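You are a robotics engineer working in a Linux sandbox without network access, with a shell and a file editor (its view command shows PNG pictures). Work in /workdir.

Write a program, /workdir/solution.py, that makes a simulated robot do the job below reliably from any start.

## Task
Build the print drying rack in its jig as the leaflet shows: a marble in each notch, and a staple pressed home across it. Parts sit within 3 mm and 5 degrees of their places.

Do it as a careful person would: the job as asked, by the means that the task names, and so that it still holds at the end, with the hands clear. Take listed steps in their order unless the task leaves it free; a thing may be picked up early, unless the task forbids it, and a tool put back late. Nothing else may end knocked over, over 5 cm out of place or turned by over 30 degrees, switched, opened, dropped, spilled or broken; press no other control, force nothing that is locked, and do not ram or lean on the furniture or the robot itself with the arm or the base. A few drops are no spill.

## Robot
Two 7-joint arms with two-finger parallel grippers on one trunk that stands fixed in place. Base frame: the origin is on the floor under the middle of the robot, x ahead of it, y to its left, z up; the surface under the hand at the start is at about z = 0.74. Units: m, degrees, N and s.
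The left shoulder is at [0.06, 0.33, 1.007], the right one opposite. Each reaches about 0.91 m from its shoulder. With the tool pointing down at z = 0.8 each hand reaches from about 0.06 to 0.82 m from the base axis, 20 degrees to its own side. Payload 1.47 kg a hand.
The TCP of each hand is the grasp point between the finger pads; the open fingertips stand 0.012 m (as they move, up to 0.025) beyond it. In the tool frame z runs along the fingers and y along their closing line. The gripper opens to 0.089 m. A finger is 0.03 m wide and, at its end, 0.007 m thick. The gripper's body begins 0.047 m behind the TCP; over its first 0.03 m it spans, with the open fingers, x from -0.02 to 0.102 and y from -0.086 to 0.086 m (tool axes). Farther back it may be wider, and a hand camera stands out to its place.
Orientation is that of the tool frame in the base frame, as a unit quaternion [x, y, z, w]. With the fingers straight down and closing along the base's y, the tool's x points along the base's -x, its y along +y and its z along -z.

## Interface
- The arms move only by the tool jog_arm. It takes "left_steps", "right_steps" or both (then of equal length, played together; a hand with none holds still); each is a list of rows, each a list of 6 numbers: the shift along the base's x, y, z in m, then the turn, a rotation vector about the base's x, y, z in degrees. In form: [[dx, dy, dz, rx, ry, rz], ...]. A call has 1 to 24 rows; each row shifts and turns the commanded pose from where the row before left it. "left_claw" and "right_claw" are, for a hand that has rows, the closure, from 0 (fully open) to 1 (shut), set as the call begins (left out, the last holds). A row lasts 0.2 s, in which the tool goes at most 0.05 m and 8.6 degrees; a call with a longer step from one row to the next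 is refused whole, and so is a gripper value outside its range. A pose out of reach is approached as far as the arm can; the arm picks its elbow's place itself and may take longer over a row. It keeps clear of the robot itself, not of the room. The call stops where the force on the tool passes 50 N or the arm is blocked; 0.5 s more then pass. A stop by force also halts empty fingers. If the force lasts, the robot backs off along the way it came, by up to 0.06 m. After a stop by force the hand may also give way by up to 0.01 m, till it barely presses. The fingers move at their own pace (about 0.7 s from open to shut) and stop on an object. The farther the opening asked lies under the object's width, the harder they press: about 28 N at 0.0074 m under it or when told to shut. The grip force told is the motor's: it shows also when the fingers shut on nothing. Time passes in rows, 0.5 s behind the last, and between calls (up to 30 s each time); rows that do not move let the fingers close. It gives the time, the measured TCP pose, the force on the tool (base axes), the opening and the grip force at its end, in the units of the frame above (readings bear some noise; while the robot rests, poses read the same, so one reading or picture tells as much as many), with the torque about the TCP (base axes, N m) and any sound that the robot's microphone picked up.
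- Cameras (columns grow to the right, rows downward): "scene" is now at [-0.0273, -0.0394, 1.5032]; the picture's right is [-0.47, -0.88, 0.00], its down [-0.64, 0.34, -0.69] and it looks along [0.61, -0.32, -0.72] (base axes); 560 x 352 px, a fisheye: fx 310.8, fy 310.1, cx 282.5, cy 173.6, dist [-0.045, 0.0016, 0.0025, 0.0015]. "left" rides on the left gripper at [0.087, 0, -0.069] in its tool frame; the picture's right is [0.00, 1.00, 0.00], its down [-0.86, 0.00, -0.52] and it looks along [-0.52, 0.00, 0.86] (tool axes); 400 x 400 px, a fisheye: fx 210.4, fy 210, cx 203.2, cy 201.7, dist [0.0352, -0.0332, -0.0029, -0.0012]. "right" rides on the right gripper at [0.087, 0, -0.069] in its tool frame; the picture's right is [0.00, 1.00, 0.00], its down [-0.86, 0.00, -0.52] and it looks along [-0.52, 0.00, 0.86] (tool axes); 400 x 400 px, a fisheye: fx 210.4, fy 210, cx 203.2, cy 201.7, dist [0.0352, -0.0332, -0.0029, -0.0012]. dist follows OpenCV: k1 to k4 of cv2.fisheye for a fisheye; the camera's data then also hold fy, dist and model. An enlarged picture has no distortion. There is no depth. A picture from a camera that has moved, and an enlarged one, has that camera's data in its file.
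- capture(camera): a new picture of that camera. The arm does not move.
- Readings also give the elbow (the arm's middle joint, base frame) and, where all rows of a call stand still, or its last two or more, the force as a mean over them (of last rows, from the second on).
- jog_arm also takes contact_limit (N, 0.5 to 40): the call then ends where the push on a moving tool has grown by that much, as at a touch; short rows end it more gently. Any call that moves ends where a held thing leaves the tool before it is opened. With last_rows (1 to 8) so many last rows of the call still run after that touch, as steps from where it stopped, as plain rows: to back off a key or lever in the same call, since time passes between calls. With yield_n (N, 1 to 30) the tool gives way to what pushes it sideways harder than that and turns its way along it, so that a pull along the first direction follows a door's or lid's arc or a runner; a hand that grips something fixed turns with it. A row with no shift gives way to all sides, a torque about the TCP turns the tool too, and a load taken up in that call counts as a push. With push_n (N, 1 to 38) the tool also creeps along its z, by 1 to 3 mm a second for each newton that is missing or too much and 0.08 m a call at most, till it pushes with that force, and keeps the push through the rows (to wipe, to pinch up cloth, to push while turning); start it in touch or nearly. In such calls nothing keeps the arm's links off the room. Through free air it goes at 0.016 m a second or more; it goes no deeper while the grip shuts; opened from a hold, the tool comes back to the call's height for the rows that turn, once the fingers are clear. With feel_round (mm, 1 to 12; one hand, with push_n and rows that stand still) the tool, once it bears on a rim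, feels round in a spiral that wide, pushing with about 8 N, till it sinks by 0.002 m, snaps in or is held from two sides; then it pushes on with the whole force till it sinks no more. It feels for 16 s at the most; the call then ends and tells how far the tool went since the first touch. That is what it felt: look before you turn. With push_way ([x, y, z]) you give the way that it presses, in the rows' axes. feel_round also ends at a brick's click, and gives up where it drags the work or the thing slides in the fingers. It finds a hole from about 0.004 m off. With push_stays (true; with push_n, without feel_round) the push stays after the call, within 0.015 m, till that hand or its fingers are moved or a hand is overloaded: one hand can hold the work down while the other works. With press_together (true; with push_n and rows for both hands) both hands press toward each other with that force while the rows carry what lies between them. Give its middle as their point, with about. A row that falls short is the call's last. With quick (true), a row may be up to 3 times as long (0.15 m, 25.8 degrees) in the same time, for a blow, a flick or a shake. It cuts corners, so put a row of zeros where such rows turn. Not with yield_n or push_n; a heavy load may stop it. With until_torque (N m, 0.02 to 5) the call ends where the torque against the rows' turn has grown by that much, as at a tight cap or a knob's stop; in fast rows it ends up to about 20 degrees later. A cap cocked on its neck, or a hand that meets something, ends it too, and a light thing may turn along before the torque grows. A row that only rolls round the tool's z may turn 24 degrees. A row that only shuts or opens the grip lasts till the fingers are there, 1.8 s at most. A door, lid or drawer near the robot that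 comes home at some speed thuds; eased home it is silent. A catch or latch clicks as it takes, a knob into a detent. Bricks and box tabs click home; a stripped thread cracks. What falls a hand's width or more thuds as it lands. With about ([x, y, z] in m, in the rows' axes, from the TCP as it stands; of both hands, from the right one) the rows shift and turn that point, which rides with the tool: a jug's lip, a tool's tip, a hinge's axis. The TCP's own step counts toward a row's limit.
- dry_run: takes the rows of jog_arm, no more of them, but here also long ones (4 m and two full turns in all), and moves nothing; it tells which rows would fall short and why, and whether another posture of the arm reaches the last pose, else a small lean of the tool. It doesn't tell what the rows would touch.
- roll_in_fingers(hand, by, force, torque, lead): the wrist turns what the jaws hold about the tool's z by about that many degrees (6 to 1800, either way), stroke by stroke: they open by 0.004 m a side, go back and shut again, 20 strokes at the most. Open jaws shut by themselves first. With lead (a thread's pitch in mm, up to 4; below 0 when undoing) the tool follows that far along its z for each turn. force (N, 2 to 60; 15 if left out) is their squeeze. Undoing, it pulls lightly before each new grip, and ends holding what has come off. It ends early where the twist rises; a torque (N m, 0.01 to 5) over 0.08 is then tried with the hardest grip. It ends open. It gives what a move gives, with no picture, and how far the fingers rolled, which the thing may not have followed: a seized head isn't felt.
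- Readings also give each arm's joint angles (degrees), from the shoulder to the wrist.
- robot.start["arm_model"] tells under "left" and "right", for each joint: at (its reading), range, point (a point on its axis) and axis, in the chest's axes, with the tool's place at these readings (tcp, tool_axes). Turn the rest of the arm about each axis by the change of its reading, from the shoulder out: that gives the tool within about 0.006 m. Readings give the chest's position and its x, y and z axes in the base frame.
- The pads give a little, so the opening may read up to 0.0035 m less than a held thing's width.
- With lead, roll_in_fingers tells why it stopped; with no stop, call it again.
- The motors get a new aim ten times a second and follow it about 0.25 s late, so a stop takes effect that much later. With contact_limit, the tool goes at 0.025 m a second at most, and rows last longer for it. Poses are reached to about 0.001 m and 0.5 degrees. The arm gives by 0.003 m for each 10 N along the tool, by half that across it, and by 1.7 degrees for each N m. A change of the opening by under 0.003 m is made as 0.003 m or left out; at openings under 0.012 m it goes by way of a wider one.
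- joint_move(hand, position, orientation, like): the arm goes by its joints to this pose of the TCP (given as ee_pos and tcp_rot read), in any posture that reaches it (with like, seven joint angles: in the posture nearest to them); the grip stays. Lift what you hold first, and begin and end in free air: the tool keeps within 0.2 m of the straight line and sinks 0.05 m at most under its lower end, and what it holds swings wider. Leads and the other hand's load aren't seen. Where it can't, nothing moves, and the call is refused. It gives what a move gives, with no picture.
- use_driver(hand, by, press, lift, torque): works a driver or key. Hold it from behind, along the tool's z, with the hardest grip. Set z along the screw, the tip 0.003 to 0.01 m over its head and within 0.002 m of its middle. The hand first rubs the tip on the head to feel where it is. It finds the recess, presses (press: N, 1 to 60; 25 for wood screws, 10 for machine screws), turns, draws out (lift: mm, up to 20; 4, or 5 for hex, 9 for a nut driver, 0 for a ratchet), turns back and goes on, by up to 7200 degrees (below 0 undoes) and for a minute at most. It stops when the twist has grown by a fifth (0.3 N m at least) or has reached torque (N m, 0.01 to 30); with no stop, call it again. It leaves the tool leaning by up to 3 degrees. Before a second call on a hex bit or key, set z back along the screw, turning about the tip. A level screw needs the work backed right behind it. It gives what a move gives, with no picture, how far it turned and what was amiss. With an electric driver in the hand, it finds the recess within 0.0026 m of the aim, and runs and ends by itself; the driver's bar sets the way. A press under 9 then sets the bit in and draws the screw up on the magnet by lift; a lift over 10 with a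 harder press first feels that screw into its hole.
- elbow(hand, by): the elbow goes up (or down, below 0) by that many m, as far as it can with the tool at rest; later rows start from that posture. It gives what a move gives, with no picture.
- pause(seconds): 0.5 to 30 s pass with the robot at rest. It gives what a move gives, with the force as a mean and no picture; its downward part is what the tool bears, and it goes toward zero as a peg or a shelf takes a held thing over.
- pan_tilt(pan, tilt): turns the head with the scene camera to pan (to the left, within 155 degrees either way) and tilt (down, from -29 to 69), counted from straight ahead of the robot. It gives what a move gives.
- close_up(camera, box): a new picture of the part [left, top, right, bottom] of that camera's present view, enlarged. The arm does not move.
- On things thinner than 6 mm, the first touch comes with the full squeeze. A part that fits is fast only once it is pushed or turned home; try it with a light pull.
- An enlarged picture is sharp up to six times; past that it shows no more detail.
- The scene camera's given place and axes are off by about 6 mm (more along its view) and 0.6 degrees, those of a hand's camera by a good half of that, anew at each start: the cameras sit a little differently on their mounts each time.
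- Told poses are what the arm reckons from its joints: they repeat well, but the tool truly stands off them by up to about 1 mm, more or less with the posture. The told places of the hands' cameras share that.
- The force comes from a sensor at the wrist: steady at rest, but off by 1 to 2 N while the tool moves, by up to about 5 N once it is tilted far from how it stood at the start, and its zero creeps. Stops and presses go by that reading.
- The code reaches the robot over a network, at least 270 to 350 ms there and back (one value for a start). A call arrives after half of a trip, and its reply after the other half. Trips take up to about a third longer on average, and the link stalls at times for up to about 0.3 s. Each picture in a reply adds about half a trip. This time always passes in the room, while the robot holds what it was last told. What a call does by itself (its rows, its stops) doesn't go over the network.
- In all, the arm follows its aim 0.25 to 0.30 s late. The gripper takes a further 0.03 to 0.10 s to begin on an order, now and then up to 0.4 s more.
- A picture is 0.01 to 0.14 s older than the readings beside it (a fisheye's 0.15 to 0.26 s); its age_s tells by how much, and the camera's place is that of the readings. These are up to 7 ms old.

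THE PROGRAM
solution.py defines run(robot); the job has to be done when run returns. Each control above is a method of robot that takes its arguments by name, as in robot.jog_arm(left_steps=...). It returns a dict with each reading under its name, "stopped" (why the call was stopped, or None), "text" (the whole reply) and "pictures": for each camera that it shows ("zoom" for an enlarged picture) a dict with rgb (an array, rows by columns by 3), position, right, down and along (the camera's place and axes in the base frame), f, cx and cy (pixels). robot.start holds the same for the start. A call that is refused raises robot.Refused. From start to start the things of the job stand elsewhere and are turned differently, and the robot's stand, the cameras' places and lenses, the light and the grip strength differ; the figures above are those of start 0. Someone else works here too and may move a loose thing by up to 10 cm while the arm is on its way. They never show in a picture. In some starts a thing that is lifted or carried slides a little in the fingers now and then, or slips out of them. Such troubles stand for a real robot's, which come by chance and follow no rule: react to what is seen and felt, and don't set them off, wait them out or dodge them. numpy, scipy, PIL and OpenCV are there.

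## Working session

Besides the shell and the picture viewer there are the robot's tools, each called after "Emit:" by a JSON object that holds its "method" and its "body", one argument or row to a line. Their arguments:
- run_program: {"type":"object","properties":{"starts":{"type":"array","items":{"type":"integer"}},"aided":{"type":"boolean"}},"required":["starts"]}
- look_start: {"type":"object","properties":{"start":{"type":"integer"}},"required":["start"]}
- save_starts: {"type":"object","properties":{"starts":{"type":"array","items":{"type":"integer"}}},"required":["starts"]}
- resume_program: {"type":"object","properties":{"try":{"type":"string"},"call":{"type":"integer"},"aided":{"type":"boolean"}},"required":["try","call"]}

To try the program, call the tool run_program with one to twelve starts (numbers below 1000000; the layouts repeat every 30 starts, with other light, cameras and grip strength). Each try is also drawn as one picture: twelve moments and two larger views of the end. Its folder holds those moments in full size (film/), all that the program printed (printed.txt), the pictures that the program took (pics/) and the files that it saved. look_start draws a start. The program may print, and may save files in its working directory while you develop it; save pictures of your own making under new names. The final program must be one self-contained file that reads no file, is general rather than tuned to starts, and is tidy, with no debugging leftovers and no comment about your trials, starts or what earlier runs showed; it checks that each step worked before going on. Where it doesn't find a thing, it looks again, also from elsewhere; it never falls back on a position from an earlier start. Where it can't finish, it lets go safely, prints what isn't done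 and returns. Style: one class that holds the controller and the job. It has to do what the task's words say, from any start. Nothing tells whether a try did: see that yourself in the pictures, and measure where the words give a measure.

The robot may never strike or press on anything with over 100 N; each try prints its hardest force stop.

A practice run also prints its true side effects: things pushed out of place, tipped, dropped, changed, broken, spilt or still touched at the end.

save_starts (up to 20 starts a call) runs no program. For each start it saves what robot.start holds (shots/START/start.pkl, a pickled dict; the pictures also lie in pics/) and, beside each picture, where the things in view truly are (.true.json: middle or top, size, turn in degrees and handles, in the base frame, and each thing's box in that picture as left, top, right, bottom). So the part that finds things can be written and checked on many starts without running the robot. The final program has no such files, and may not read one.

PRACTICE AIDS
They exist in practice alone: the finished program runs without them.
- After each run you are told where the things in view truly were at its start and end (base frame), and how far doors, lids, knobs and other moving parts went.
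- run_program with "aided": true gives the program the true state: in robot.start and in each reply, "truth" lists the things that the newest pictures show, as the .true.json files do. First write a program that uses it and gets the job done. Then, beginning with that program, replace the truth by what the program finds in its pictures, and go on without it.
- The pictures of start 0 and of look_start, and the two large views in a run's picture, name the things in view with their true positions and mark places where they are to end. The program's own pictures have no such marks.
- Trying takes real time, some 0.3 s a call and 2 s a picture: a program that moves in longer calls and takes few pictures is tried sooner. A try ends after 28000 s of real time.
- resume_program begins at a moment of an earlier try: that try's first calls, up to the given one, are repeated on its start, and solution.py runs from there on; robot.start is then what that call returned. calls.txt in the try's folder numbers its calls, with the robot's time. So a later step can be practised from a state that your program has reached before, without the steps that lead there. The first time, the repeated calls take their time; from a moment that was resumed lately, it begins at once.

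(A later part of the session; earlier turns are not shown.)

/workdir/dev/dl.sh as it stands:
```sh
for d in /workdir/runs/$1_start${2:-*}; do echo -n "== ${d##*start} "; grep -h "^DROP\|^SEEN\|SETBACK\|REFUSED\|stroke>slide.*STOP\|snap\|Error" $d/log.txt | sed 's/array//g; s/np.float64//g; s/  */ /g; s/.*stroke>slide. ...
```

Emit:
{"method": "run_program", "body": {
  "starts": [342,352,313,361,362,363,364,365],
  "aided": true
}}

```text
start 342: the program ran to its end; ended at 1062 s after 561 calls; force stops 0; side effects: none; picture: runs/042_start342/film.png
truly, at the start (base frame, m): notched rail middle [0.312, -0.181, 0.753], turned -100.0 degrees; blue marble middle [0.304, -0.39, 0.75], turned -66.0 degrees; blue marble middle [0.56, -0.119, 0.75], turned 95.0 degrees; blue marble middle [0.526, -0.383, 0.75], turned -63.0 degrees; wire staple middle [0.35, -0.005, 0.757], turned -90.0 degrees; wire staple middle [0.395, -0.005, 0.757], turned -90.0 degrees; wire staple middle [0.44, -0.005, 0.757], turned -90.0 degrees; drying rack leaflet middle [0.69, -0.24, 0.873], turned -81.0 degrees; blue bundle middle [0.415, 0.105, 0.748], turned 0.0 degrees; white sample box right side middle [0.415, 0.187, 0.741], turned to 0.0 degrees (shut 90.0, open 0.0); white sample box right front ear middle [0.328, 0.187, 0.741], turned to -0.0 degrees (shut 90.0, open 0.0); white sample box right back ear middle [0.503, 0.187, 0.741], turned to 0.0 degrees (shut 90.0, open 0.0); white sample box right lid wing middle [0.59, 0.199, 0.741], turned to 0.0 degrees (shut 90.0, open 0.0); white sample box middle [0.415, 0.34, 0.741], turned -90.0 degrees; white sample box front wall middle [0.327, 0.34, 0.741], turned to -0.0 degrees (shut 90.0, open 0.0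); white sample box wall top middle [0.297, 0.34, 0.741], turned to -0.0 degrees (shut 90.0, open 0.0)
truly, at the end (base frame, m): notched rail middle [0.436, -0.205, 0.762], turned -90.0 degrees; blue marble middle [0.434, -0.202, 0.763], turned 24.0 degrees; blue marble middle [0.434, -0.126, 0.763], turned 170.0 degrees; blue marble middle [0.434, -0.277, 0.763], turned -18.0 degrees; wire staple middle [0.433, -0.281, 0.768], turned 90.0 degrees; wire staple middle [0.433, -0.205, 0.768], turned 90.0 degrees; wire staple middle [0.433, -0.129, 0.768], turned -90.0 degrees; drying rack leaflet middle [0.69, -0.24, 0.873], turned -81.0 degrees; white sample box middle [0.415, 0.34, 0.741], turned -90.0 degrees; white sample box front wall middle [0.327, 0.34, 0.741], turned to -0.0 degrees (shut 90.0, open 0.0); white sample box right side middle [0.415, 0.187, 0.741], turned to 0.0 degrees (shut 90.0, open 0.0); white sample box right front ear middle [0.328, 0.187, 0.741], turned to -0.0 degrees (shut 90.0, open 0.0); white sample box wall top middle [0.297, 0.34, 0.741], turned to -0.0 degrees (shut 90.0, open 0.0); white sample box inner wall middle [0.268, 0.34, 0.741], turned to -0.0 degrees (shut 90.0, open 0.0); blue bundle middle [0.415, 0.105, 0.748], turned 0.0 degrees; white sample box back wall middle [0.504, 0.34, 0.741], turned to -0.0 degrees (shut 90.0, open 0.0)
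truly, parts that move: white sample box right side turns from 90 (shut) to 0 (open) degrees: 0 at the start, 0 to 0 on the way, 0 at the end; white sample box right front ear turns from 90 (shut) to 0 (open) degrees: -0 at the start, -0 to -0 on the way, -0 at the end; white sample box right back ear turns from 90 (shut) to 0 (open) degrees: 0 at the start, 0 to 0 on the way, 0 at the end; white sample box right lid wing turns from 90 (shut) to 0 (open) degrees: 0 at the start, 0 to 0 on the way, 0 at the end; white sample box front wall turns from 90 (shut) to 0 (open) degrees: -0 at the start, -0 to -0 on the way, -0 at the end; white sample box wall top turns from 90 (shut) to 0 (open) degrees: -0 at the start, -0 to -0 on the way, -0 at the end; white sample box inner wall turns from 90 (shut) to 0 (open) degrees: -0 at the start, -0 to -0 on the way, -0 at the end; white sample box back wall turns from 90 (shut) to 0 (open) degrees: -0 at the start, -0 to -0 on the way, -0 at the end
557;1062.2;the arm was stopped on its way

start 352: the program ran to its end; ended at 761 s after 458 calls; force stops 1, the hardest at 50 N; side effects: none; picture: runs/042_start352/film.png
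truly, at the start (base frame, m): notched rail middle [0.408, -0.122, 0.753], turned -88.0 degrees; blue marble middle [0.651, -0.354, 0.75], turned -52.0 degrees; blue marble middle [0.486, -0.265, 0.75], turned 161.0 degrees; blue marble middle [0.558, -0.459, 0.764], turned -112.0 degrees; wire staple middle [0.5, -0.055, 0.757], turned -90.0 degrees; wire staple middle [0.545, -0.055, 0.757], turned -90.0 degrees; wire staple middle [0.59, -0.055, 0.757], turned -90.0 degrees; white sample box right front ear middle [0.478, 0.137, 0.741], turned to -0.0 degrees (shut 90.0, open 0.0); blue bundle middle [0.565, 0.055, 0.748], turned 0.0 degrees; white sample box right side middle [0.565, 0.137, 0.741], turned to 0.0 degrees (shut 90.0, open 0.0); white sample box wall top middle [0.447, 0.29, 0.741], turned to -0.0 degrees (shut 90.0, open 0.0); white sample box right back ear middle [0.653, 0.137, 0.741], turned to 0.0 degrees (shut 90.0, open 0.0); white sample box front wall middle [0.477, 0.29, 0.741], turned to -0.0 degrees (shut 90.0, open 0.0); white sample box inner wall middle [0.418, 0.29, 0.741], turned to -0.0 degrees (shut 90.0, open 0.0); white sample box middle [0.565, 0.29, 0.741], turned -90.0 degrees; white sample box back wall middle [0.653, 0.29, 0.741], turned to -0.0 degrees (shut 90.0, open 0.0)
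truly, at the end (base frame, m): notched rail middle [0.585, -0.255, 0.762], turned -90.0 degrees; blue marble middle [0.583, -0.176, 0.763], turned 38.0 degrees; blue marble middle [0.583, -0.253, 0.763], turned 161.0 degrees; blue marble middle [0.582, -0.329, 0.763], turned -37.0 degrees; wire staple middle [0.582, -0.331, 0.768], turned 90.0 degrees; wire staple middle [0.533, -0.118, 0.742], turned -137.0 degrees; wire staple middle [0.59, -0.055, 0.757], turned -90.0 degrees; blue bundle middle [0.565, 0.055, 0.748], turned 0.0 degrees; white sample box inner wall middle [0.418, 0.29, 0.741], turned to -0.0 degrees (shut 90.0, open 0.0); white sample box right side middle [0.565, 0.137, 0.741], turned to 0.0 degrees (shut 90.0, open 0.0); white sample box wall top middle [0.447, 0.29, 0.741], turned to -0.0 degrees (shut 90.0, open 0.0); white sample box right front ear middle [0.478, 0.137, 0.741], turned to -0.0 degrees (shut 90.0, open 0.0); white sample box front wall middle [0.477, 0.29, 0.741], turned to -0.0 degrees (shut 90.0, open 0.0); white sample box right back ear middle [0.653, 0.137, 0.741], turned to 0.0 degrees (shut 90.0, open 0.0); drying rack leaflet middle [0.842, -0.294, 0.873], turned -100.0 degrees; white sample box middle [0.565, 0.29, 0.741], turned -90.0 degrees
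truly, parts that move: white sample box right front ear turns from 90 (shut) to 0 (open) degrees: -0 at the start, -0 to -0 on the way, -0 at the end; white sample box right side turns from 90 (shut) to 0 (open) degrees: 0 at the start, 0 to 0 on the way, 0 at the end; white sample box wall top turns from 90 (shut) to 0 (open) degrees: -0 at the start, -0 to -0 on the way, -0 at the end; white sample box right back ear turns from 90 (shut) to 0 (open) degrees: 0 at the start, 0 to 0 on the way, 0 at the end; white sample box front wall turns from 90 (shut) to 0 (open) degrees: -0 at the start, -0 to -0 on the way, -0 at the end; white sample box inner wall turns from 90 (shut) to 0 (open) degrees: -0 at the start, -0 to -0 on the way, -0 at the end; white sample box back wall turns from 90 (shut) to 0 (open) degrees: -0 at the start, -0 to -0 on the way, -0 at the end; white sample box left front ear turns from 90 (shut) to 0 (open) degrees: -0 at the start, -0 to -0 on the way, -0 at the end
458;761.2; as the fingers cannot get at a fallen staple. Not done: the middle staple, the left staple, the last check.

start 313: the program ran to its end; ended at 756 s after 454 calls; force stops 0; side effects: none; picture: runs/042_start313/film.png
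truly, at the start (base frame, m): notched rail middle [0.366, -0.233, 0.753], turned -89.0 degrees; blue marble middle [0.575, -0.479, 0.75], turned -140.0 degrees; blue marble middle [0.523, -0.164, 0.759], turned 7.0 degrees; blue marble middle [0.517, -0.283, 0.759], turned 128.0 degrees; wire staple middle [0.45, -0.005, 0.757], turned -90.0 degrees; wire staple middle [0.495, -0.005, 0.757], turned -90.0 degrees; wire staple middle [0.54, -0.005, 0.757], turned -90.0 degrees; blue bundle middle [0.515, 0.105, 0.748], turned 0.0 degrees; white sample box right front ear middle [0.428, 0.187, 0.741], turned to -0.0 degrees (shut 90.0, open 0.0); white sample box right side middle [0.515, 0.187, 0.741], turned to 0.0 degrees (shut 90.0, open 0.0); white sample box right back ear middle [0.603, 0.187, 0.741], turned to 0.0 degrees (shut 90.0, open 0.0); white sample box right lid wing middle [0.689, 0.199, 0.741], turned to 0.0 degrees (shut 90.0, open 0.0); drying rack leaflet middle [0.768, -0.228, 0.873], turned -94.0 degrees; white sample box front wall middle [0.427, 0.34, 0.741], turned to -0.0 degrees (shut 90.0, open 0.0); white sample box middle [0.515, 0.34, 0.741], turned -90.0 degrees; white sample box wall top middle [0.397, 0.34, 0.741], turned to -0.0 degrees (shut 90.0, open 0.0)
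truly, at the end (base frame, m): notched rail middle [0.534, -0.205, 0.762], turned -90.0 degrees; blue marble middle [0.533, -0.127, 0.763], turned 37.0 degrees; blue marble middle [0.533, -0.278, 0.763], turned 9.0 degrees; blue marble middle [0.533, -0.203, 0.763], turned 148.0 degrees; wire staple middle [0.532, -0.281, 0.768], turned 90.0 degrees; wire staple middle [0.485, -0.046, 0.75], turned -136.0 degrees; wire staple middle [0.54, -0.005, 0.757], turned -90.0 degrees; blue bundle middle [0.515, 0.105, 0.748], turned 0.0 degrees; white sample box right side middle [0.515, 0.187, 0.741], turned to 0.0 degrees (shut 90.0, open 0.0); drying rack leaflet middle [0.768, -0.228, 0.873], turned -94.0 degrees; white sample box right front ear middle [0.428, 0.187, 0.741], turned to -0.0 degrees (shut 90.0, open 0.0); white sample box right back ear middle [0.603, 0.187, 0.741], turned to 0.0 degrees (shut 90.0, open 0.0); white sample box inner wall middle [0.368, 0.34, 0.741], turned to -0.0 degrees (shut 90.0, open 0.0); white sample box wall top middle [0.397, 0.34, 0.741], turned to -0.0 degrees (shut 90.0, open 0.0); white sample box front wall middle [0.427, 0.34, 0.741], turned to -0.0 degrees (shut 90.0, open 0.0); white sample box middle [0.515, 0.34, 0.741], turned -90.0 degrees
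truly, parts that move: white sample box right front ear turns from 90 (shut) to 0 (open) degrees: -0 at the start, -0 to -0 on the way, -0 at the end; white sample box right side turns from 90 (shut) to 0 (open) degrees: 0 at the start, 0 to 0 on the way, 0 at the end; white sample box right back ear turns from 90 (shut) to 0 (open) degrees: 0 at the start, 0 to 0 on the way, 0 at the end; white sample box right lid wing turns from 90 (shut) to 0 (open) degrees: 0 at the start, 0 to 0 on the way, 0 at the end; white sample box front wall turns from 90 (shut) to 0 (open) degrees: -0 at the start, -0 to -0 on the way, -0 at the end; white sample box wall top turns from 90 (shut) to 0 (open) degrees: -0 at the start, -0 to -0 on the way, -0 at the end; white sample box inner wall turns from 90 (shut) to 0 (open) degrees: -0 at the start, -0 to -0 on the way, -0 at the end; white sample box left front ear turns from 90 (shut) to 0 (open) degrees: -0 at the start, -0 to -0 on the way, -0 at the end
454;755.8; as the fingers cannot get at a fallen staple. Not done: the middle staple, the left staple, the last check.

start 361: the program ran to its end; ended at 578 s after 307 calls; force stops 0; side effects: none; picture: runs/042_start361/film.png
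truly, at the start (base frame, m): notched rail middle [0.442, -0.258, 0.753], turned -114.0 degrees; blue marble middle [0.485, -0.497, 0.75], turned 150.0 degrees; blue marble middle [0.567, -0.483, 0.75], turned -164.0 degrees; blue marble middle [0.629, -0.496, 0.75], turned -125.0 degrees; wire staple middle [0.5, -0.055, 0.757], turned -90.0 degrees; wire staple middle [0.545, -0.055, 0.757], turned -90.0 degrees; wire staple middle [0.59, -0.055, 0.757], turned -90.0 degrees; blue bundle middle [0.565, 0.055, 0.748], turned 0.0 degrees; white sample box right front ear middle [0.478, 0.137, 0.741], turned to -0.0 degrees (shut 90.0, open 0.0); white sample box right side middle [0.565, 0.137, 0.741], turned to 0.0 degrees (shut 90.0, open 0.0); white sample box right back ear middle [0.653, 0.137, 0.741], turned to 0.0 degrees (shut 90.0, open 0.0); white sample box front wall middle [0.477, 0.29, 0.741], turned to -0.0 degrees (shut 90.0, open 0.0); white sample box wall top middle [0.447, 0.29, 0.741], turned to -0.0 degrees (shut 90.0, open 0.0); white sample box inner wall middle [0.418, 0.29, 0.741], turned to -0.0 degrees (shut 90.0, open 0.0); white sample box right lid wing middle [0.739, 0.149, 0.741], turned to 0.0 degrees (shut 90.0, open 0.0); white sample box middle [0.565, 0.29, 0.741], turned -90.0 degrees
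truly, at the end (base frame, m): notched rail middle [0.585, -0.255, 0.762], turned -90.0 degrees; blue marble middle [0.589, -0.256, 0.763], turned -59.0 degrees; blue marble middle [0.589, -0.175, 0.763], turned 9.0 degrees; blue marble middle [0.583, -0.328, 0.763], turned 54.0 degrees; wire staple middle [0.582, -0.331, 0.768], turned -90.0 degrees; wire staple middle [0.572, -0.228, 0.777], turned -117.0 degrees; wire staple middle [0.59, -0.055, 0.757], turned -90.0 degrees; drying rack leaflet middle [0.792, -0.29, 0.873], turned -80.0 degrees; blue bundle middle [0.565, 0.055, 0.748], turned 0.0 degrees; white sample box inner wall middle [0.418, 0.29, 0.741], turned to -0.0 degrees (shut 90.0, open 0.0); white sample box wall top middle [0.447, 0.29, 0.741], turned to -0.0 degrees (shut 90.0, open 0.0); white sample box front wall middle [0.477, 0.29, 0.741], turned to -0.0 degrees (shut 90.0, open 0.0); white sample box right side middle [0.565, 0.137, 0.741], turned to 0.0 degrees (shut 90.0, open 0.0); white sample box right front ear middle [0.478, 0.137, 0.741], turned to -0.0 degrees (shut 90.0, open 0.0); white sample box right back ear middle [0.653, 0.137, 0.741], turned to 0.0 degrees (shut 90.0, open 0.0); white sample box middle [0.565, 0.29, 0.741], turned -90.0 degrees
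truly, parts that move: white sample box right front ear turns from 90 (shut) to 0 (open) degrees: -0 at the start, -0 to -0 on the way, -0 at the end; white sample box right side turns from 90 (shut) to 0 (open) degrees: 0 at the start, 0 to 0 on the way, 0 at the end; white sample box right back ear turns from 90 (shut) to 0 (open) degrees: 0 at the start, 0 to 0 on the way, 0 at the end; white sample box front wall turns from 90 (shut) to 0 (open) degrees: -0 at the start, -0 to -0 on the way, -0 at the end; white sample box wall top turns from 90 (shut) to 0 (open) degrees: -0 at the start, -0 to -0 on the way, -0 at the end; white sample box inner wall turns from 90 (shut) to 0 (open) degrees: -0 at the start, -0 to -0 on the way, -0 at the end; white sample box right lid wing turns from 90 (shut) to 0 (open) degrees: 0 at the start, 0 to 0 on the way, 0 at the end; white sample box left front ear turns from 90 (shut) to 0 (open) degrees: -0 at the start, -0 to -0 on the way, -0 at the end
307;577.9; as the fingers cannot get at a marble. Not done: the middle staple, the left staple, the last check.

start 362: the program ran to its end; ended at 932 s after 468 calls; force stops 0; side effects: none; picture: runs/042_start362/film.png
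truly, at the start (base frame, m): notched rail middle [0.506, -0.19, 0.753], turned -94.0 degrees; blue marble middle [0.744, -0.453, 0.75], turned -53.0 degrees; blue marble middle [0.624, -0.202, 0.75], turned 178.0 degrees; blue marble middle [0.607, -0.472, 0.75], turned 112.0 degrees; white sample box right front ear middle [0.578, 0.187, 0.741], turned to -0.0 degrees (shut 90.0, open 0.0); blue bundle middle [0.665, 0.105, 0.748], turned 0.0 degrees; white sample box right side middle [0.665, 0.187, 0.741], turned to 0.0 degrees (shut 90.0, open 0.0); white sample box inner wall middle [0.518, 0.34, 0.741], turned to -0.0 degrees (shut 90.0, open 0.0); white sample box wall top middle [0.547, 0.34, 0.741], turned to -0.0 degrees (shut 90.0, open 0.0); white sample box front wall middle [0.577, 0.34, 0.741], turned to -0.0 degrees (shut 90.0, open 0.0); white sample box right back ear middle [0.753, 0.187, 0.741], turned to 0.0 degrees (shut 90.0, open 0.0)
truly, at the end (base frame, m): notched rail middle [0.685, -0.205, 0.762], turned -90.0 degrees; blue marble middle [0.689, -0.282, 0.763], turned 98.0 degrees; blue marble middle [0.683, -0.127, 0.763], turned -92.0 degrees; blue marble middle [0.684, -0.203, 0.763], turned -66.0 degrees; wire staple middle [0.683, -0.281, 0.768], turned -90.0 degrees; wire staple middle [0.682, -0.205, 0.768], turned 90.0 degrees; wire staple middle [0.682, -0.129, 0.768], turned 90.0 degrees; drying rack leaflet middle [0.888, -0.16, 0.873], turned -99.0 degrees; blue bundle middle [0.665, 0.105, 0.748], turned 0.0 degrees; white sample box inner wall middle [0.518, 0.34, 0.741], turned to -0.0 degrees (shut 90.0, open 0.0); white sample box wall top middle [0.547, 0.34, 0.741], turned to -0.0 degrees (shut 90.0, open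 0.0); white sample box front wall middle [0.577, 0.34, 0.741], turned to -0.0 degrees (shut 90.0, open 0.0); white sample box right front ear middle [0.578, 0.187, 0.741], turned to -0.0 degrees (shut 90.0, open 0.0); white sample box right side middle [0.665, 0.187, 0.741], turned to 0.0 degrees (shut 90.0, open 0.0); white sample box right back ear middle [0.753, 0.187, 0.741], turned to 0.0 degrees (shut 90.0, open 0.0); white sample box middle [0.665, 0.34, 0.741], turned -90.0 degrees
truly, parts that move: white sample box right front ear turns from 90 (shut) to 0 (open) degrees: -0 at the start, -0 to -0 on the way, -0 at the end; white sample box right side turns from 90 (shut) to 0 (open) degrees: 0 at the start, 0 to 0 on the way, 0 at the end; white sample box inner wall turns from 90 (shut) to 0 (open) degrees: -0 at the start, -0 to -0 on the way, -0 at the end; white sample box wall top turns from 90 (shut) to 0 (open) degrees: -0 at the start, -0 to -0 on the way, -0 at the end; white sample box front wall turns from 90 (shut) to 0 (open) degrees: -0 at the start, -0 to -0 on the way, -0 at the end; white sample box right back ear turns from 90 (shut) to 0 (open) degrees: 0 at the start, 0 to 0 on the way, 0 at the end; white sample box left front ear turns from 90 (shut) to 0 (open) degrees: -0 at the start, -0 to -0 on the way, -0 at the end; white sample box right lid wing turns from 90 (shut) to 0 (open) degrees: 0 at the start, 0 to 0 on the way, 0 at the end
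468;932.0; as a marble is not in its place. Not done: the last check.

start 363: the program ran to its end; ended at 957 s after 482 calls; force stops 0; side effects: none; picture: runs/042_start363/film.png
truly, at the start (base frame, m): notched rail middle [0.44, -0.233, 0.753], turned -87.0 degrees; blue marble middle [0.668, -0.122, 0.75], turned -127.0 degrees; blue marble middle [0.515, -0.157, 0.75], turned 145.0 degrees; blue marble middle [0.671, -0.273, 0.75], turned 40.0 degrees; wire staple middle [0.5, -0.005, 0.757], turned -90.0 degrees; wire staple middle [0.545, -0.005, 0.757], turned -90.0 degrees; wire staple middle [0.59, -0.005, 0.757], turned -90.0 degrees; blue bundle middle [0.565, 0.105, 0.748], turned 0.0 degrees; white sample box right front ear middle [0.478, 0.187, 0.741], turned to -0.0 degrees (shut 90.0, open 0.0); white sample box right side middle [0.565, 0.187, 0.741], turned to 0.0 degrees (shut 90.0, open 0.0); white sample box right back ear middle [0.653, 0.187, 0.741], turned to 0.0 degrees (shut 90.0, open 0.0); white sample box wall top middle [0.447, 0.34, 0.741], turned to -0.0 degrees (shut 90.0, open 0.0); white sample box front wall middle [0.477, 0.34, 0.741], turned to -0.0 degrees (shut 90.0, open 0.0); white sample box inner wall middle [0.418, 0.34, 0.741], turned to -0.0 degrees (shut 90.0, open 0.0); white sample box middle [0.565, 0.34, 0.741], turned -90.0 degrees; white sample box right lid wing middle [0.739, 0.199, 0.741], turned to 0.0 degrees (shut 90.0, open 0.0)
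truly, at the end (base frame, m): notched rail middle [0.585, -0.205, 0.762], turned -90.0 degrees; blue marble middle [0.583, -0.126, 0.763], turned -164.0 degrees; blue marble middle [0.584, -0.28, 0.763], turned 146.0 degrees; blue marble middle [0.583, -0.203, 0.763], turned 85.0 degrees; wire staple middle [0.583, -0.281, 0.768], turned -90.0 degrees; wire staple middle [0.582, -0.205, 0.768], turned 90.0 degrees; wire staple middle [0.582, -0.129, 0.768], turned 90.0 degrees; drying rack leaflet middle [0.836, -0.156, 0.873], turned -99.0 degrees; white sample box inner wall middle [0.418, 0.34, 0.741], turned to -0.0 degrees (shut 90.0, open 0.0); white sample box wall top middle [0.447, 0.34, 0.741], turned to -0.0 degrees (shut 90.0, open 0.0); white sample box front wall middle [0.477, 0.34, 0.741], turned to -0.0 degrees (shut 90.0, open 0.0); white sample box right front ear middle [0.478, 0.187, 0.741], turned to -0.0 degrees (shut 90.0, open 0.0); blue bundle middle [0.565, 0.105, 0.748], turned 0.0 degrees; white sample box middle [0.565, 0.34, 0.741], turned -90.0 degrees; white sample box right side middle [0.565, 0.187, 0.741], turned to 0.0 degrees (shut 90.0, open 0.0); white sample box left front ear middle [0.478, 0.493, 0.741], turned to -0.0 degrees (shut 90.0, open 0.0)
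truly, parts that move: white sample box right front ear turns from 90 (shut) to 0 (open) degrees: -0 at the start, -0 to -0 on the way, -0 at the end; white sample box right side turns from 90 (shut) to 0 (open) degrees: 0 at the start, 0 to 0 on the way, 0 at the end; white sample box right back ear turns from 90 (shut) to 0 (open) degrees: 0 at the start, 0 to 0 on the way, 0 at the end; white sample box wall top turns from 90 (shut) to 0 (open) degrees: -0 at the start, -0 to -0 on the way, -0 at the end; white sample box front wall turns from 90 (shut) to 0 (open) degrees: -0 at the start, -0 to -0 on the way, -0 at the end; white sample box inner wall turns from 90 (shut) to 0 (open) degrees: -0 at the start, -0 to -0 on the way, -0 at the end; white sample box right lid wing turns from 90 (shut) to 0 (open) degrees: 0 at the start, 0 to 0 on the way, 0 at the end; white sample box left front ear turns from 90 (shut) to 0 (open) degrees: -0 at the start, -0 to -0 on the way, -0 at the end
482;956.5;the rail is no longer where it was

start 364: the program ran to its end; ended at 2133 s after 1222 calls; force stops 0; side effects: none; picture: runs/042_start364/film.png
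truly, at the start (base frame, m): notched rail middle [0.471, -0.261, 0.753], turned -95.0 degrees; blue marble middle [0.647, -0.215, 0.75], turned -9.0 degrees; blue marble middle [0.414, -0.472, 0.75], turned 87.0 degrees; blue marble middle [0.572, -0.24, 0.759], turned -35.0 degrees; wire staple middle [0.5, -0.055, 0.757], turned -90.0 degrees; wire staple middle [0.545, -0.055, 0.757], turned -90.0 degrees; blue bundle middle [0.565, 0.055, 0.748], turned 0.0 degrees; white sample box right front ear middle [0.478, 0.137, 0.741], turned to -0.0 degrees (shut 90.0, open 0.0); white sample box right side middle [0.565, 0.137, 0.741], turned to 0.0 degrees (shut 90.0, open 0.0); white sample box right back ear middle [0.653, 0.137, 0.741], turned to 0.0 degrees (shut 90.0, open 0.0); white sample box front wall middle [0.477, 0.29, 0.741], turned to -0.0 degrees (shut 90.0, open 0.0); white sample box wall top middle [0.447, 0.29, 0.741], turned to -0.0 degrees (shut 90.0, open 0.0); white sample box inner wall middle [0.418, 0.29, 0.741], turned to -0.0 degrees (shut 90.0, open 0.0); white sample box middle [0.565, 0.29, 0.741], turned -90.0 degrees; white sample box right lid wing middle [0.74, 0.149, 0.741], turned to 0.0 degrees (shut 90.0, open 0.0)
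truly, at the end (base frame, m): notched rail middle [0.585, -0.255, 0.762], turned -90.0 degrees; blue marble middle [0.583, -0.176, 0.763], turned 81.0 degrees; blue marble middle [0.583, -0.328, 0.763], turned -93.0 degrees; blue marble middle [0.583, -0.253, 0.763], turned -38.0 degrees; wire staple middle [0.543, -0.283, 0.751], turned 87.0 degrees; wire staple middle [0.545, -0.055, 0.757], turned -90.0 degrees; wire staple middle [0.59, -0.055, 0.757], turned -90.0 degrees; drying rack leaflet middle [0.841, -0.272, 0.873], turned -77.0 degrees; white sample box inner wall middle [0.418, 0.29, 0.741], turned to -0.0 degrees (shut 90.0, open 0.0); white sample box wall top middle [0.447, 0.29, 0.741], turned to -0.0 degrees (shut 90.0, open 0.0); white sample box front wall middle [0.477, 0.29, 0.741], turned to -0.0 degrees (shut 90.0, open 0.0); white sample box right front ear middle [0.478, 0.137, 0.741], turned to -0.0 degrees (shut 90.0, open 0.0); white sample box middle [0.565, 0.29, 0.741], turned -90.0 degrees; white sample box left front ear middle [0.478, 0.443, 0.741], turned to -0.0 degrees (shut 90.0, open 0.0); white sample box right side middle [0.565, 0.137, 0.741], turned to 0.0 degrees (shut 90.0, open 0.0); blue bundle middle [0.565, 0.055, 0.748], turned 0.0 degrees
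truly, parts that move: white sample box right front ear turns from 90 (shut) to 0 (open) degrees: -0 at the start, -0 to -0 on the way, -0 at the end; white sample box right side turns from 90 (shut) to 0 (open) degrees: 0 at the start, 0 to 0 on the way, 0 at the end; white sample box right back ear turns from 90 (shut) to 0 (open) degrees: 0 at the start, 0 to 0 on the way, 0 at the end; white sample box front wall turns from 90 (shut) to 0 (open) degrees: -0 at the start, -0 to -0 on the way, -0 at the end; white sample box wall top turns from 90 (shut) to 0 (open) degrees: -0 at the start, -0 to -0 on the way, -0 at the end; white sample box inner wall turns from 90 (shut) to 0 (open) degrees: -0 at the start, -0 to -0 on the way, -0 at the end; white sample box right lid wing turns from 90 (shut) to 0 (open) degrees: 0 at the start, 0 to 0 on the way, 0 at the end; white sample box left front ear turns from 90 (shut) to 0 (open) degrees: -0 at the start, -0 to -0 on the way, -0 at the end
1222;2133.2; as a staple is lost. Not done: the right staple, the middle staple, the left staple, the last check.

start 365: the program ran to its end; ended at 612 s after 367 calls; force stops 0; side effects: none; picture: runs/042_start365/film.png
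truly, at the start (base frame, m): notched rail middle [0.442, -0.213, 0.753], turned 90.0 degrees; blue marble middle [0.61, -0.233, 0.75], turned -157.0 degrees; blue marble middle [0.425, -0.446, 0.75], turned -127.0 degrees; blue marble middle [0.542, -0.228, 0.759], turned 57.0 degrees; wire staple middle [0.45, -0.005, 0.757], turned -90.0 degrees; wire staple middle [0.495, -0.005, 0.757], turned -90.0 degrees; wire staple middle [0.54, -0.005, 0.757], turned -90.0 degrees; blue bundle middle [0.515, 0.105, 0.748], turned 0.0 degrees; white sample box right front ear middle [0.428, 0.187, 0.741], turned to -0.0 degrees (shut 90.0, open 0.0); white sample box right side middle [0.515, 0.187, 0.741], turned to 0.0 degrees (shut 90.0, open 0.0); white sample box right back ear middle [0.603, 0.187, 0.741], turned to 0.0 degrees (shut 90.0, open 0.0); white sample box right lid wing middle [0.69, 0.199, 0.741], turned to 0.0 degrees (shut 90.0, open 0.0); drying rack leaflet middle [0.77, -0.191, 0.873], turned -90.0 degrees; white sample box front wall middle [0.427, 0.34, 0.741], turned to -0.0 degrees (shut 90.0, open 0.0); white sample box middle [0.515, 0.34, 0.741], turned -90.0 degrees; white sample box wall top middle [0.397, 0.34, 0.741], turned to -0.0 degrees (shut 90.0, open 0.0)
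truly, at the end (base frame, m): notched rail middle [0.534, -0.205, 0.762], turned -90.0 degrees; blue marble middle [0.533, -0.126, 0.763], turned -67.0 degrees; blue marble middle [0.532, -0.202, 0.763], turned 51.0 degrees; blue marble middle [0.533, -0.278, 0.763], turned 46.0 degrees; wire staple middle [0.464, -0.11, 0.746], turned -133.0 degrees; wire staple middle [0.495, -0.005, 0.757], turned -90.0 degrees; wire staple middle [0.54, -0.005, 0.757], turned -90.0 degrees; blue bundle middle [0.515, 0.105, 0.748], turned 0.0 degrees; drying rack leaflet middle [0.77, -0.191, 0.873], turned -90.0 degrees; white sample box inner wall middle [0.368, 0.34, 0.741], turned to -0.0 degrees (shut 90.0, open 0.0); white sample box wall top middle [0.397, 0.34, 0.741], turned to -0.0 degrees (shut 90.0, open 0.0); white sample box front wall middle [0.427, 0.34, 0.741], turned to -0.0 degrees (shut 90.0, open 0.0); white sample box right front ear middle [0.428, 0.187, 0.741], turned to -0.0 degrees (shut 90.0, open 0.0); white sample box middle [0.515, 0.34, 0.741], turned -90.0 degrees; white sample box right side middle [0.515, 0.187, 0.741], turned to 0.0 degrees (shut 90.0, open 0.0); white sample box right back ear middle [0.603, 0.187, 0.741], turned to 0.0 degrees (shut 90.0, open 0.0)
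truly, parts that move: white sample box right front ear turns from 90 (shut) to 0 (open) degrees: -0 at the start, -0 to -0 on the way, -0 at the end; white sample box right side turns from 90 (shut) to 0 (open) degrees: 0 at the start, 0 to 0 on the way, 0 at the end; white sample box right back ear turns from 90 (shut) to 0 (open) degrees: 0 at the start, 0 to 0 on the way, 0 at the end; white sample box right lid wing turns from 90 (shut) to 0 (open) degrees: 0 at the start, 0 to 0 on the way, 0 at the end; white sample box front wall turns from 90 (shut) to 0 (open) degrees: -0 at the start, -0 to -0 on the way, -0 at the end; white sample box wall top turns from 90 (shut) to 0 (open) degrees: -0 at the start, -0 to -0 on the way, -0 at the end; white sample box inner wall turns from 90 (shut) to 0 (open) degrees: -0 at the start, -0 to -0 on the way, -0 at the end; white sample box left front ear turns from 90 (shut) to 0 (open) degrees: -0 at the start, -0 to -0 on the way, -0 at the end
367;611.7; as the fingers cannot get at a fallen staple. Not done: the right staple, the middle staple, the left staple, the last check.
```

```bash
cd /workdir/dev; bash dl.sh 042; grep -n -B6 -A4 "arm was stopped" ../runs/042_start342/log.txt | cut -c1-260; grep -n -B8 -A4 "STOP.*force\|STOP.*50" ../runs/042_start352/log.txt | cut -c1-260 | head -60
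```

```text
== 313 [-200, -84, 16], 0 err 1.0, 1.6;DROP 4;[-21, -61, 5], 122 err 2.0, 0.9;w 0 [51.0, 0, 51.0, 0];[188, -73, 8], 40 err 6.0, 2.1;snap;DROP 3;[-159, -49, 9], 90 err 1.0, 1.8;w 0 [];!the fingers cannot get at a fallen staple;[-159, -49, 9], 90 err 1.0, 1.5;w 0 [];!the fingers cannot get at a fallen staple;[-159, -49, 9], 90 err 1.0, 1.8;w 0 [];!the fingers cannot get at a fallen staple;[-159, -49, 9], 90 err 1.0, 1.4;w 0 [];!the fingers cannot get at a fallen staple;[-159, -49, 9], 90 err 1.0, 0.7;w 0 [];!the fingers cannot get at a fallen staple;[-159, -49, 9], 90 err 4.0, 2.6;w 0 [];!the fingers cannot get at a fallen staple;[-159, -49, 9], 90 err 2.0, 1.6;w 0 [];!the fingers cannot get at a fallen staple;
== 342 [-202, -83, 17], 0 err 2.0, 0.9;DROP 2;[-204, -86, 19], 90 err 1.0, 2.1;w 0 [51.0, 0];[188, -69, 9], 40 err 2.0, 1.6;snap;DROP 1;[-185, -49, 19], 90 err 4.0, 1.6;w 0 [51.0, 0];[188, -70, 9], 40 err 2.0, 1.0;REFUSED;REFUSED;DROP 1;[-199, -32, 19], 90 err 2.0, 1.2;w 0 [51.0, 0];[188, -70, 9], 40 err 6.0, 1.3;snap;DROP 1;[-194, -3, 19], 90 err 0.0, 1.7;w 0 [51.0, 0];!a fallen staple did not stay in the fingers;[-207, -34, 19], 90 err 1.0, 2.7;w 1 [51.0, 0];!a fallen staple did not stay in the fingers;[-208, -35, 19], 90 err 6.0, 1.7;w 2 [51.0, 0];!the arm was stopped on its way;[-114, 5, 37], 90 err 13.0, 0.6;w 0 [51.0, 0, 51.0, 0];[188, -70, 9], 40 err 8.0, 1.8;REFUSED;REFUSED;snap;
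== 352 !the rail slipped out of the fingers;[-200, -86, 16], 0 err 2.0, 1.8;DROP 4;[-58, -65, 1], 90 err 3.0, 0.8;w 0 [51.0, 0];!a fallen staple did not stay in the fingers;[-68, -65, 1], 90 err 1.0, 1.1;w 1 [51.0, 0];[188, -69, 8], 40 err 3.0, 1.4;snap;DROP 4;[-137, -53, 1], 90 err 0.0, 1.6;w 0 [];!the fingers cannot get at a fallen staple;[-137, -53, 1], 90 err 5.0, 1.6;w 0 [];!the fingers cannot get at a fallen staple;[-137, -53, 1], 90 err 8.0, 2.1;w 0 [];!the fingers cannot get at a fallen staple;[-137, -53, 1], 90 err 3.0, 1.7;w 0 [];!the fingers cannot get at a fallen staple;[-137, -53, 1], 90 err 3.0, 1.7;w 0 [];!the fingers cannot get at a fallen staple;[-137, -53, 1], 90 err 1.0, 1.6;w 0 [];!the fingers cannot get at a fallen staple;[-137, -53, 1], 90 err 4.0, 1.4;w 0 [];!the fingers cannot get at a fallen staple;
== 361 [-200, -85, 16], 0 err 0.0, 2.0;DROP 3;[-100, -2, 28], 9 err 6.0, 1.8;w 0 [51.0, 6, 51.0, 31, 3.0, 6];!the fingers met something beside a fallen staple;[-100, -2, 28], 9 err 6.0, 2.2;w 1 [51.0, 7, 51.0, 41, 3.0, 3];!the fingers met something beside a fallen staple;[-100, -2, 28], 9 err 6.0, 2.6;w 2 [51.0, 12, 51.0, 21, 3.0, 6];[189, -63, 8], 40 err 9.0, 2.4;snap;DROP 3;!the fingers cannot get at a marble;!the fingers cannot get at a marble;!the fingers cannot get at a marble;!the fingers cannot get at a marble;!the fingers cannot get at a marble;!the fingers cannot get at a marble;!the fingers cannot get at a marble;
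== 362 [-200, -85, 16], 0 err 2.0, 0.3;DROP 1;[-205, -95, 18], 90 err 6.0, 1.1;w 0 [51.0, 0];[189, -60, 8], 40 err 4.0, 1.1;snap;DROP 1;[-200, -41, 18], 90 err 6.0, 1.7;w 0 [51.0, 0];[189, -58, 8], 40 err 3.0, 0.7;DROP 2;[-197, -36, 27], 1 err 0.0, 0.8;snap;DROP 4;[ 51, -16, 35], 83 err 5.0, 2.6;w 0 [51.0, 21, 51.0, 11, 3.0, 15];[190, -60, 8], 40 err 2.0, 1.3;snap;!a marble is not in its place;!a marble is not in its place;!a marble is not in its place;!a marble is not in its place;!a marble is not in its place;!a marble is not in its place;!a marble is not in its place;
== 363 !the rail is no longer where it was;[-200, -85, 16], 0 err 1.0, 2.2;DROP 3;[ 2, -48, 10], 90 err 2.0, 0.2;w 0 [51.0, 0, 51.0, 0];[188, -69, 8], 40 err 9.0, 2.0;snap;DROP 4;[-134, -54, 5], 123 err 7.0, 1.9;w 0 [51.0, 40, 51.0, 0];[188, -70, 8], 40 err 4.0, 1.0;DROP 1;[-202, -23, 18], 90 err 6.0, 1.1;w 0 [51.0, 0];[188, -70, 8], 40 err 5.0, 1.3;snap;DROP 3;[-69, -3, 36], 90 err 2.0, 1.3;w 0 [51.0, 0, 51.0, 0, 3.0, 30];[189, -70, 8], 40 err 6.0, 1.6;snap;
== 364 !the arm was stopped on its way;[-200, -85, 17], 0 err 0.0, 1.4;!a staple did not stay in the fingers;[-196, -80, 19], 90 err 7.0, 1.2;w 0 [51.0, 0];!the arm was stopped on its way;[156, -92, 2], 90 err 6.0, 1.2;w 0 [51.0, 0];!a fallen staple did not stay in the fingers;None err None;None err None;None err None;[158, -90, 2], 90 err 11.0, 1.3;w 1 [51.0, 0];[189, -89, 9], 40 err None;[189, -89, 9], 40 err 12.0, 2.0;DROP 3;None err None;None err None;None err None;None err None;None err None;None err None;None err None;None err None;None err None;None err None;None err None;None err None;None err None;None err None;None err None;None err None;None err None;None err None;None err None;None err None;None err None;None err None;None err None;None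 err None;None err None;None err None;None err None;None err None;None err None;None err None;None err None;None err None;None err None;None err None;None err None;None err None;None err None;None err None;None err None;None err None;None err None;None err None;None err None;None err None;None err None;None err None;None err None;None err None;None err None;None err None;None err None;None err None;None err None;None err None;None err None;None err None;None err None;None err None;None err None;None err None;None err None;None err None;None err None;None err None;None err None;None err None;None err None;None err None;None err None;None err None;None err None;None err None;None err None;None err None;None err None;None err None;None err None;None err None;None err None;None err None;
== 365 !the rail is no longer where it was;[-200, -85, 17], 0 err 0.0, 1.1;DROP 4;[-95, -71, 6], 120 err 8.0, 1.5;w 0 [];!the fingers cannot get at a fallen staple;[-95, -71, 6], 120 err 8.0, 1.3;w 0 [];!the fingers cannot get at a fallen staple;[-95, -71, 6], 120 err 7.0, 1.4;w 0 [];!the fingers cannot get at a fallen staple;[-95, -71, 6], 120 err 6.0, 1.4;w 0 [];!the fingers cannot get at a fallen staple;[-95, -71, 6], 120 err 4.0, 1.6;w 0 [];!the fingers cannot get at a fallen staple;[-95, -71, 6], 120 err 9.0, 1.4;w 0 [];!the fingers cannot get at a fallen staple;[-95, -71, 6], 120 err 8.0, 1.6;w 0 [];!the fingers cannot get at a fallen staple;
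884-#473 t874.9 fit_staple>fit_staple>fetch_staple>lift_fallen_staple>approach>slide [396.3   1.  784.3] F [-0.9  0.1  0.5] w 57.1 0.0 
885-#474 t877.4 fit_staple>fit_staple>fetch_staple>lift_fallen_staple>slide [396.9   0.8 778.8] F [-1.  -0.1  0.5] w 57.1 0.1 
886-#475 t878.6 fit_staple>fit_staple>fetch_staple>lift_fallen_staple>set_fingers [397.    0.7 778.1] F [-0.9 -0.2  2. ] w 53.2 0.4 
887-#476 t880.7 fit_staple>fit_staple>fetch_staple>lift_fallen_staple>set_fingers [396.8   0.7 778.6] F [-0.8 -0.2  0.9] w 51.2 16.3 
888-#477 t884.4 fit_staple>fit_staple>fetch_staple>lift_fallen_staple>slide [396.1   1.  843.2] F [-0.7  0.   0.3] w 51.2 16.3 
889-#478 t886.3 fit_staple>fit_staple>fetch_staple>hang_staple>lay_down_staple>travel>swing [ 435.4 -109.7  845. ] F [ 0.2 -2.4  0.8] w 42.8 0.1 STOP stopped (right hand): the held thing left the tool; the commanded pose is now the measured one
890:SETBACK the arm was stopped on its way
891-#479 t888.5 fit_staple>fit_staple>see_notch>travel>swing [429.1 -47.4 833.1] F [-0.8 -0.1  0.5] w 45.6 0.1 
892-#480 pic1 fit_staple>fit_staple>see_notch>look_at
893-  FIT see_notch 73 1.81 [-0.1  2.1 -0. ] [ 0. -0. -0.] at [ 432.6 -130.   775. ]
894-  FIT shows_bar 28 0.02 [ 0.  -1.3 -3.8] [-0.  -0.   1.5] at [ 431.2 -130.1  776.2]
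95-#44 t84.2 seat_rail>take_rail>slide [ 409.1 -121.1  820.7] F [ 0.  -0.5 -2.2] w 55.9 28.0 
96-#45 t86.5 seat_rail>lower_rail>travel>swing [ 585.7 -254.7  817.6] F [-0.1 -0.3 -2.2] w 55.9 28.1 
97-#46 pic20 seat_rail>lower_rail>see_rail>look
98-  FIT best_fit 238 0.99 [ 0.8 -0.6 -0.5] [-0.  -0.1 -0.2] at [ 584.7 -331.4  810.5]
99-  FIT best_fit 238 1.52 [ 0.8 -0.2 -0.6] [-0.3 -0.  -0.3] at [ 585.5 -255.5  810.4]
100-  FIT best_fit 238 0.95 [ 0.7  0.2 -0.7] [ 0.1 -0.1 -0.3] at [ 586.3 -179.4  810.3]
101-#47 t89.3 seat_rail>lower_rail>slide [ 585.3 -253.8  799.1] F [-0.2 -0.2 -2. ] w 55.9 27.7 
102-#48 t92.3 seat_rail>lower_rail>slide [ 585.4 -254.3  782.3] F [-1.4 -0.2  2.8] w 55.9 27.6 
103:#49 t93.6 seat_rail>lower_rail>let_go>slide [ 585.  -254.3  782.3] F [ 0.  -0.4 -2. ] w 55.9 27.6 STOP stopped in row 2 (right hand): the force on the tool changed by as much as was asked; the commanded pose now l
104-#50 t95.1 seat_rail>lower_rail>let_go>set_fingers [ 585.2 -254.3  782.5] F [-0.2 -0.2  0. ] w 63.7 0.1 
105-#51 t97.1 seat_rail>lower_rail>let_go>slide [ 584.8 -254.3  834.6] F [-0.3 -0.3 -0.3] w 63.7 0.1 
106-#52 t99.8 seat_rail>survey>overviews>travel>swing [ 594.8 -265.4  991.1] F [-0.1 -0.2 -0.3] w 63.7 0.1 
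107-#53 t101.5 seat_rail>survey>overviews>set_fingers [ 595.  -265.   990.8] F [-0.1 -0.3 -0.2] w 0.0 22.6 
--
401-#185 pic20 fit_staple>fit_staple>fetch_staple>find_stray_staple>see_staple>see_staple>look_at
402-  FIT see_staple 28 0.76 [ -4.4  -0.8 -19.5] [ 0.   1.6 -0.1] at [ 511.2 -194.6  741.6]
403-  FIT see_staple 72 0.96 [1.8 1.  0.8] [87.3 -3.3  1.3] at [ 512.  -196.6  742.3]
404-SEEN (array([-58., -65.,   1.]), 90) err (np.float64(3.0), np.float64(0.8))
405-SEEN w 0 [(51.0, 0)]
406-#186 t313.3 fit_staple>fit_staple>fetch_staple>lift_fallen_staple>set_fingers [ 531.7 -201.5  841.4] F [0.3 0.  0.1] w 57.2 0.0 
407-#187 t314.5 fit_staple>fit_staple>fetch_staple>lift_fallen_staple>travel>swing [ 513.8 -197.3  825.9] F [ 0.4 -0.3 -0.1] w 57.2 0.2 
408-#188 t318.0 fit_staple>fit_staple>fetch_staple>lift_fallen_staple>approach>slide [ 513.6 -196.4  767.2] F [0.  0.  0.3] w 57.2 0.0 
409:#189 t320.5 fit_staple>fit_staple>fetch_staple>lift_fallen_staple>slide [ 514.2 -196.6  761.7] F [ 0.  -0.1  0.7] w 57.2 0.0 STOP stopped in row 8 (right hand): the force on the tool changed by as much as was asked; the commanded pose now l
410-#190 t321.8 fit_staple>fit_staple>fetch_staple>lift_fallen_staple>set_fingers [ 514.6 -196.8  762.4] F [ 0.2 -0.9  2.2] w 53.2 0.5 
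411-#191 t323.9 fit_staple>fit_staple>fetch_staple>lift_fallen_staple>set_fingers [ 514.8 -196.5  762.9] F [-0.1 -0.9  3.2] w 51.3 24.3 
412:#192 t325.1 fit_staple>fit_staple>fetch_staple>lift_fallen_staple>slide [ 514.6 -195.   765.7] F [ 0.3 -0.3  4.6] w 41.6 0.6 STOP stopped in row 2 (right hand): the force on the tool passed its limit at 50 N (the readings are from after the
413-SETBACK a fallen staple did not stay in the fingers
414-#193 t327.4 let_go>slide [ 513.5 -197.   832.4] F [ 0.1 -0.3  0.1] w 44.8 0.0 
415-#194 t333.3 fit_staple>fit_staple>see_notch>travel>swing [ 580.6 -248.3  832.4] F [ 0.  -0.2  0.3] w 44.8 0.1 
416-#195 pic1 fit_staple>fit_staple>see_notch>look_at
--
462-#219 pic20 fit_staple>fit_staple>fetch_staple>find_stray_staple>see_staple>see_staple>look_at
463-  FIT see_staple 28 0.76 [ -5.9  -0.7 -19.7] [ 0.   0.6 -0.2] at [ 511.7 -184.   741.3]
464-  FIT see_staple 72 1.04 [0.4 1.  1. ] [89.5 -2.9  1.6] at [ 512.6 -184.6  742.3]
465-SEEN (array([-68., -65.,   1.]), 90) err (np.float64(1.0), np.float64(1.1))
466-SEEN w 1 [(51.0, 0)]
467-#220 t368.7 fit_staple>fit_staple>fetch_staple>lift_fallen_staple>set_fingers [ 531.6 -192.6  840.6] F [-0.2 -0.3  0. ] w 57.2 0.0 
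468-#221 t369.9 fit_staple>fit_staple>fetch_staple>lift_fallen_staple>travel>swing [ 514.6 -185.5  826.2] F [-0.2  0.5  0.3] w 57.2 0.0 
469-#222 t373.4 fit_staple>fit_staple>fetch_staple>lift_fallen_staple>approach>slide [ 514.8 -184.7  766.9] F [-0.1 -0.3  0.1] w 57.2 0.0 
470:#223 t375.9 fit_staple>fit_staple>fetch_staple>lift_fallen_staple>slide [ 514.4 -185.2  761.9] F [-0.1 -0.2  0.2] w 57.2 0.0 STOP stopped in row 8 (right hand): the force on the tool changed by as much as was asked; the commanded pose now l
471-#224 t377.2 fit_staple>fit_staple>fetch_staple>lift_fallen_staple>set_fingers [ 514.8 -185.   762.3] F [ 0.5 -0.1  1.8] w 53.2 0.0 
472-#225 t378.6 fit_staple>fit_staple>fetch_staple>lift_fallen_staple>set_fingers [ 514.8 -185.1  762.7] F [-0.4 -0.2  3.1] w 50.8 26.7 
473-#226 t382.3 fit_staple>fit_staple>fetch_staple>lift_fallen_staple>slide [ 515.2 -184.7  825.6] F [0. 0. 0.] w 50.8 26.6 
474-#227 t386.3 fit_staple>fit_staple>fetch_staple>hang_staple>lay_down_staple>travel>swing [ 515.3 -443.   827.4] F [-0.1  0.2  0. ] w 50.8 26.7 
--
514-#252 t448.9 fit_staple>fit_staple>insert_staple>insert_staple>set_fingers [ 575.1 -331.   800.4] F [-0.4 -0.3  0.2] w 59.9 0.1 
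515-#253 t450.5 fit_staple>fit_staple>insert_staple>insert_staple>rise>slide [ 574.6 -331.5  830.4] F [-0.4 -0.3  0. ] w 59.9 0.1 
516-#254 t453.2 fit_staple>fit_staple>see_notch>travel>swing [ 580.7 -248.   832.5] F [-0.5 -0.4  0.2] w 59.9 0.0 
517-#255 pic1 fit_staple>fit_staple>see_notch>look_at
518-  FIT see_notch 73 1.03 [-0.2  0.  -0. ] [ 0.  0. -0.] at [ 581.2 -331.2  774.5]
519-  FIT shows_bar 28 1.41 [ 0.   0.3 -4. ] [0.  0.  0.1] at [ 581.5 -331.2  775.5]
520-#256 t455.4 fit_staple>fit_staple>press_staple>set_fingers [ 580.6 -248.4  832.4] F [-0.4 -0.4  0.2] w 0.0 22.0 
521-#257 t457.9 fit_staple>fit_staple>press_staple>slide [ 580.4 -331.   825.5] F [-0.3  0.1  0.2] w 0.0 21.8 
522:#258 t462.2 fit_staple>fit_staple>press_staple>slide [ 581.  -331.4  803.6] F [-0.4 -0.2  1.5] w 0.0 21.9 STOP stopped in row 17 (right hand): the force on the tool changed by as much as was asked; the commanded pose now 
523-#259 t463.5 fit_staple>fit_staple>press_staple [ 580.5 -331.2  803.2] F [-0.4 -0.3  3.8] w 0.0 22.2 
524-#260 t464.8 fit_staple>fit_staple>press_staple [ 581.  -331.6  802. ] F [-2.3 -0.2  6.9] w 0.0 21.7  heard: snap
525-#261 t468.2 fit_staple>fit_staple>press_staple [ 579.9 -331.2  831.3] F [-0.7 -0.1  0.2] w 0.0 22.2 
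526-#262 t469.8 fit_staple>fit_staple>see_notch>travel>swing [ 581.3 -171.9  832.7] F [-0.3 -0.2  0.6] w 0.0 21.7 
```

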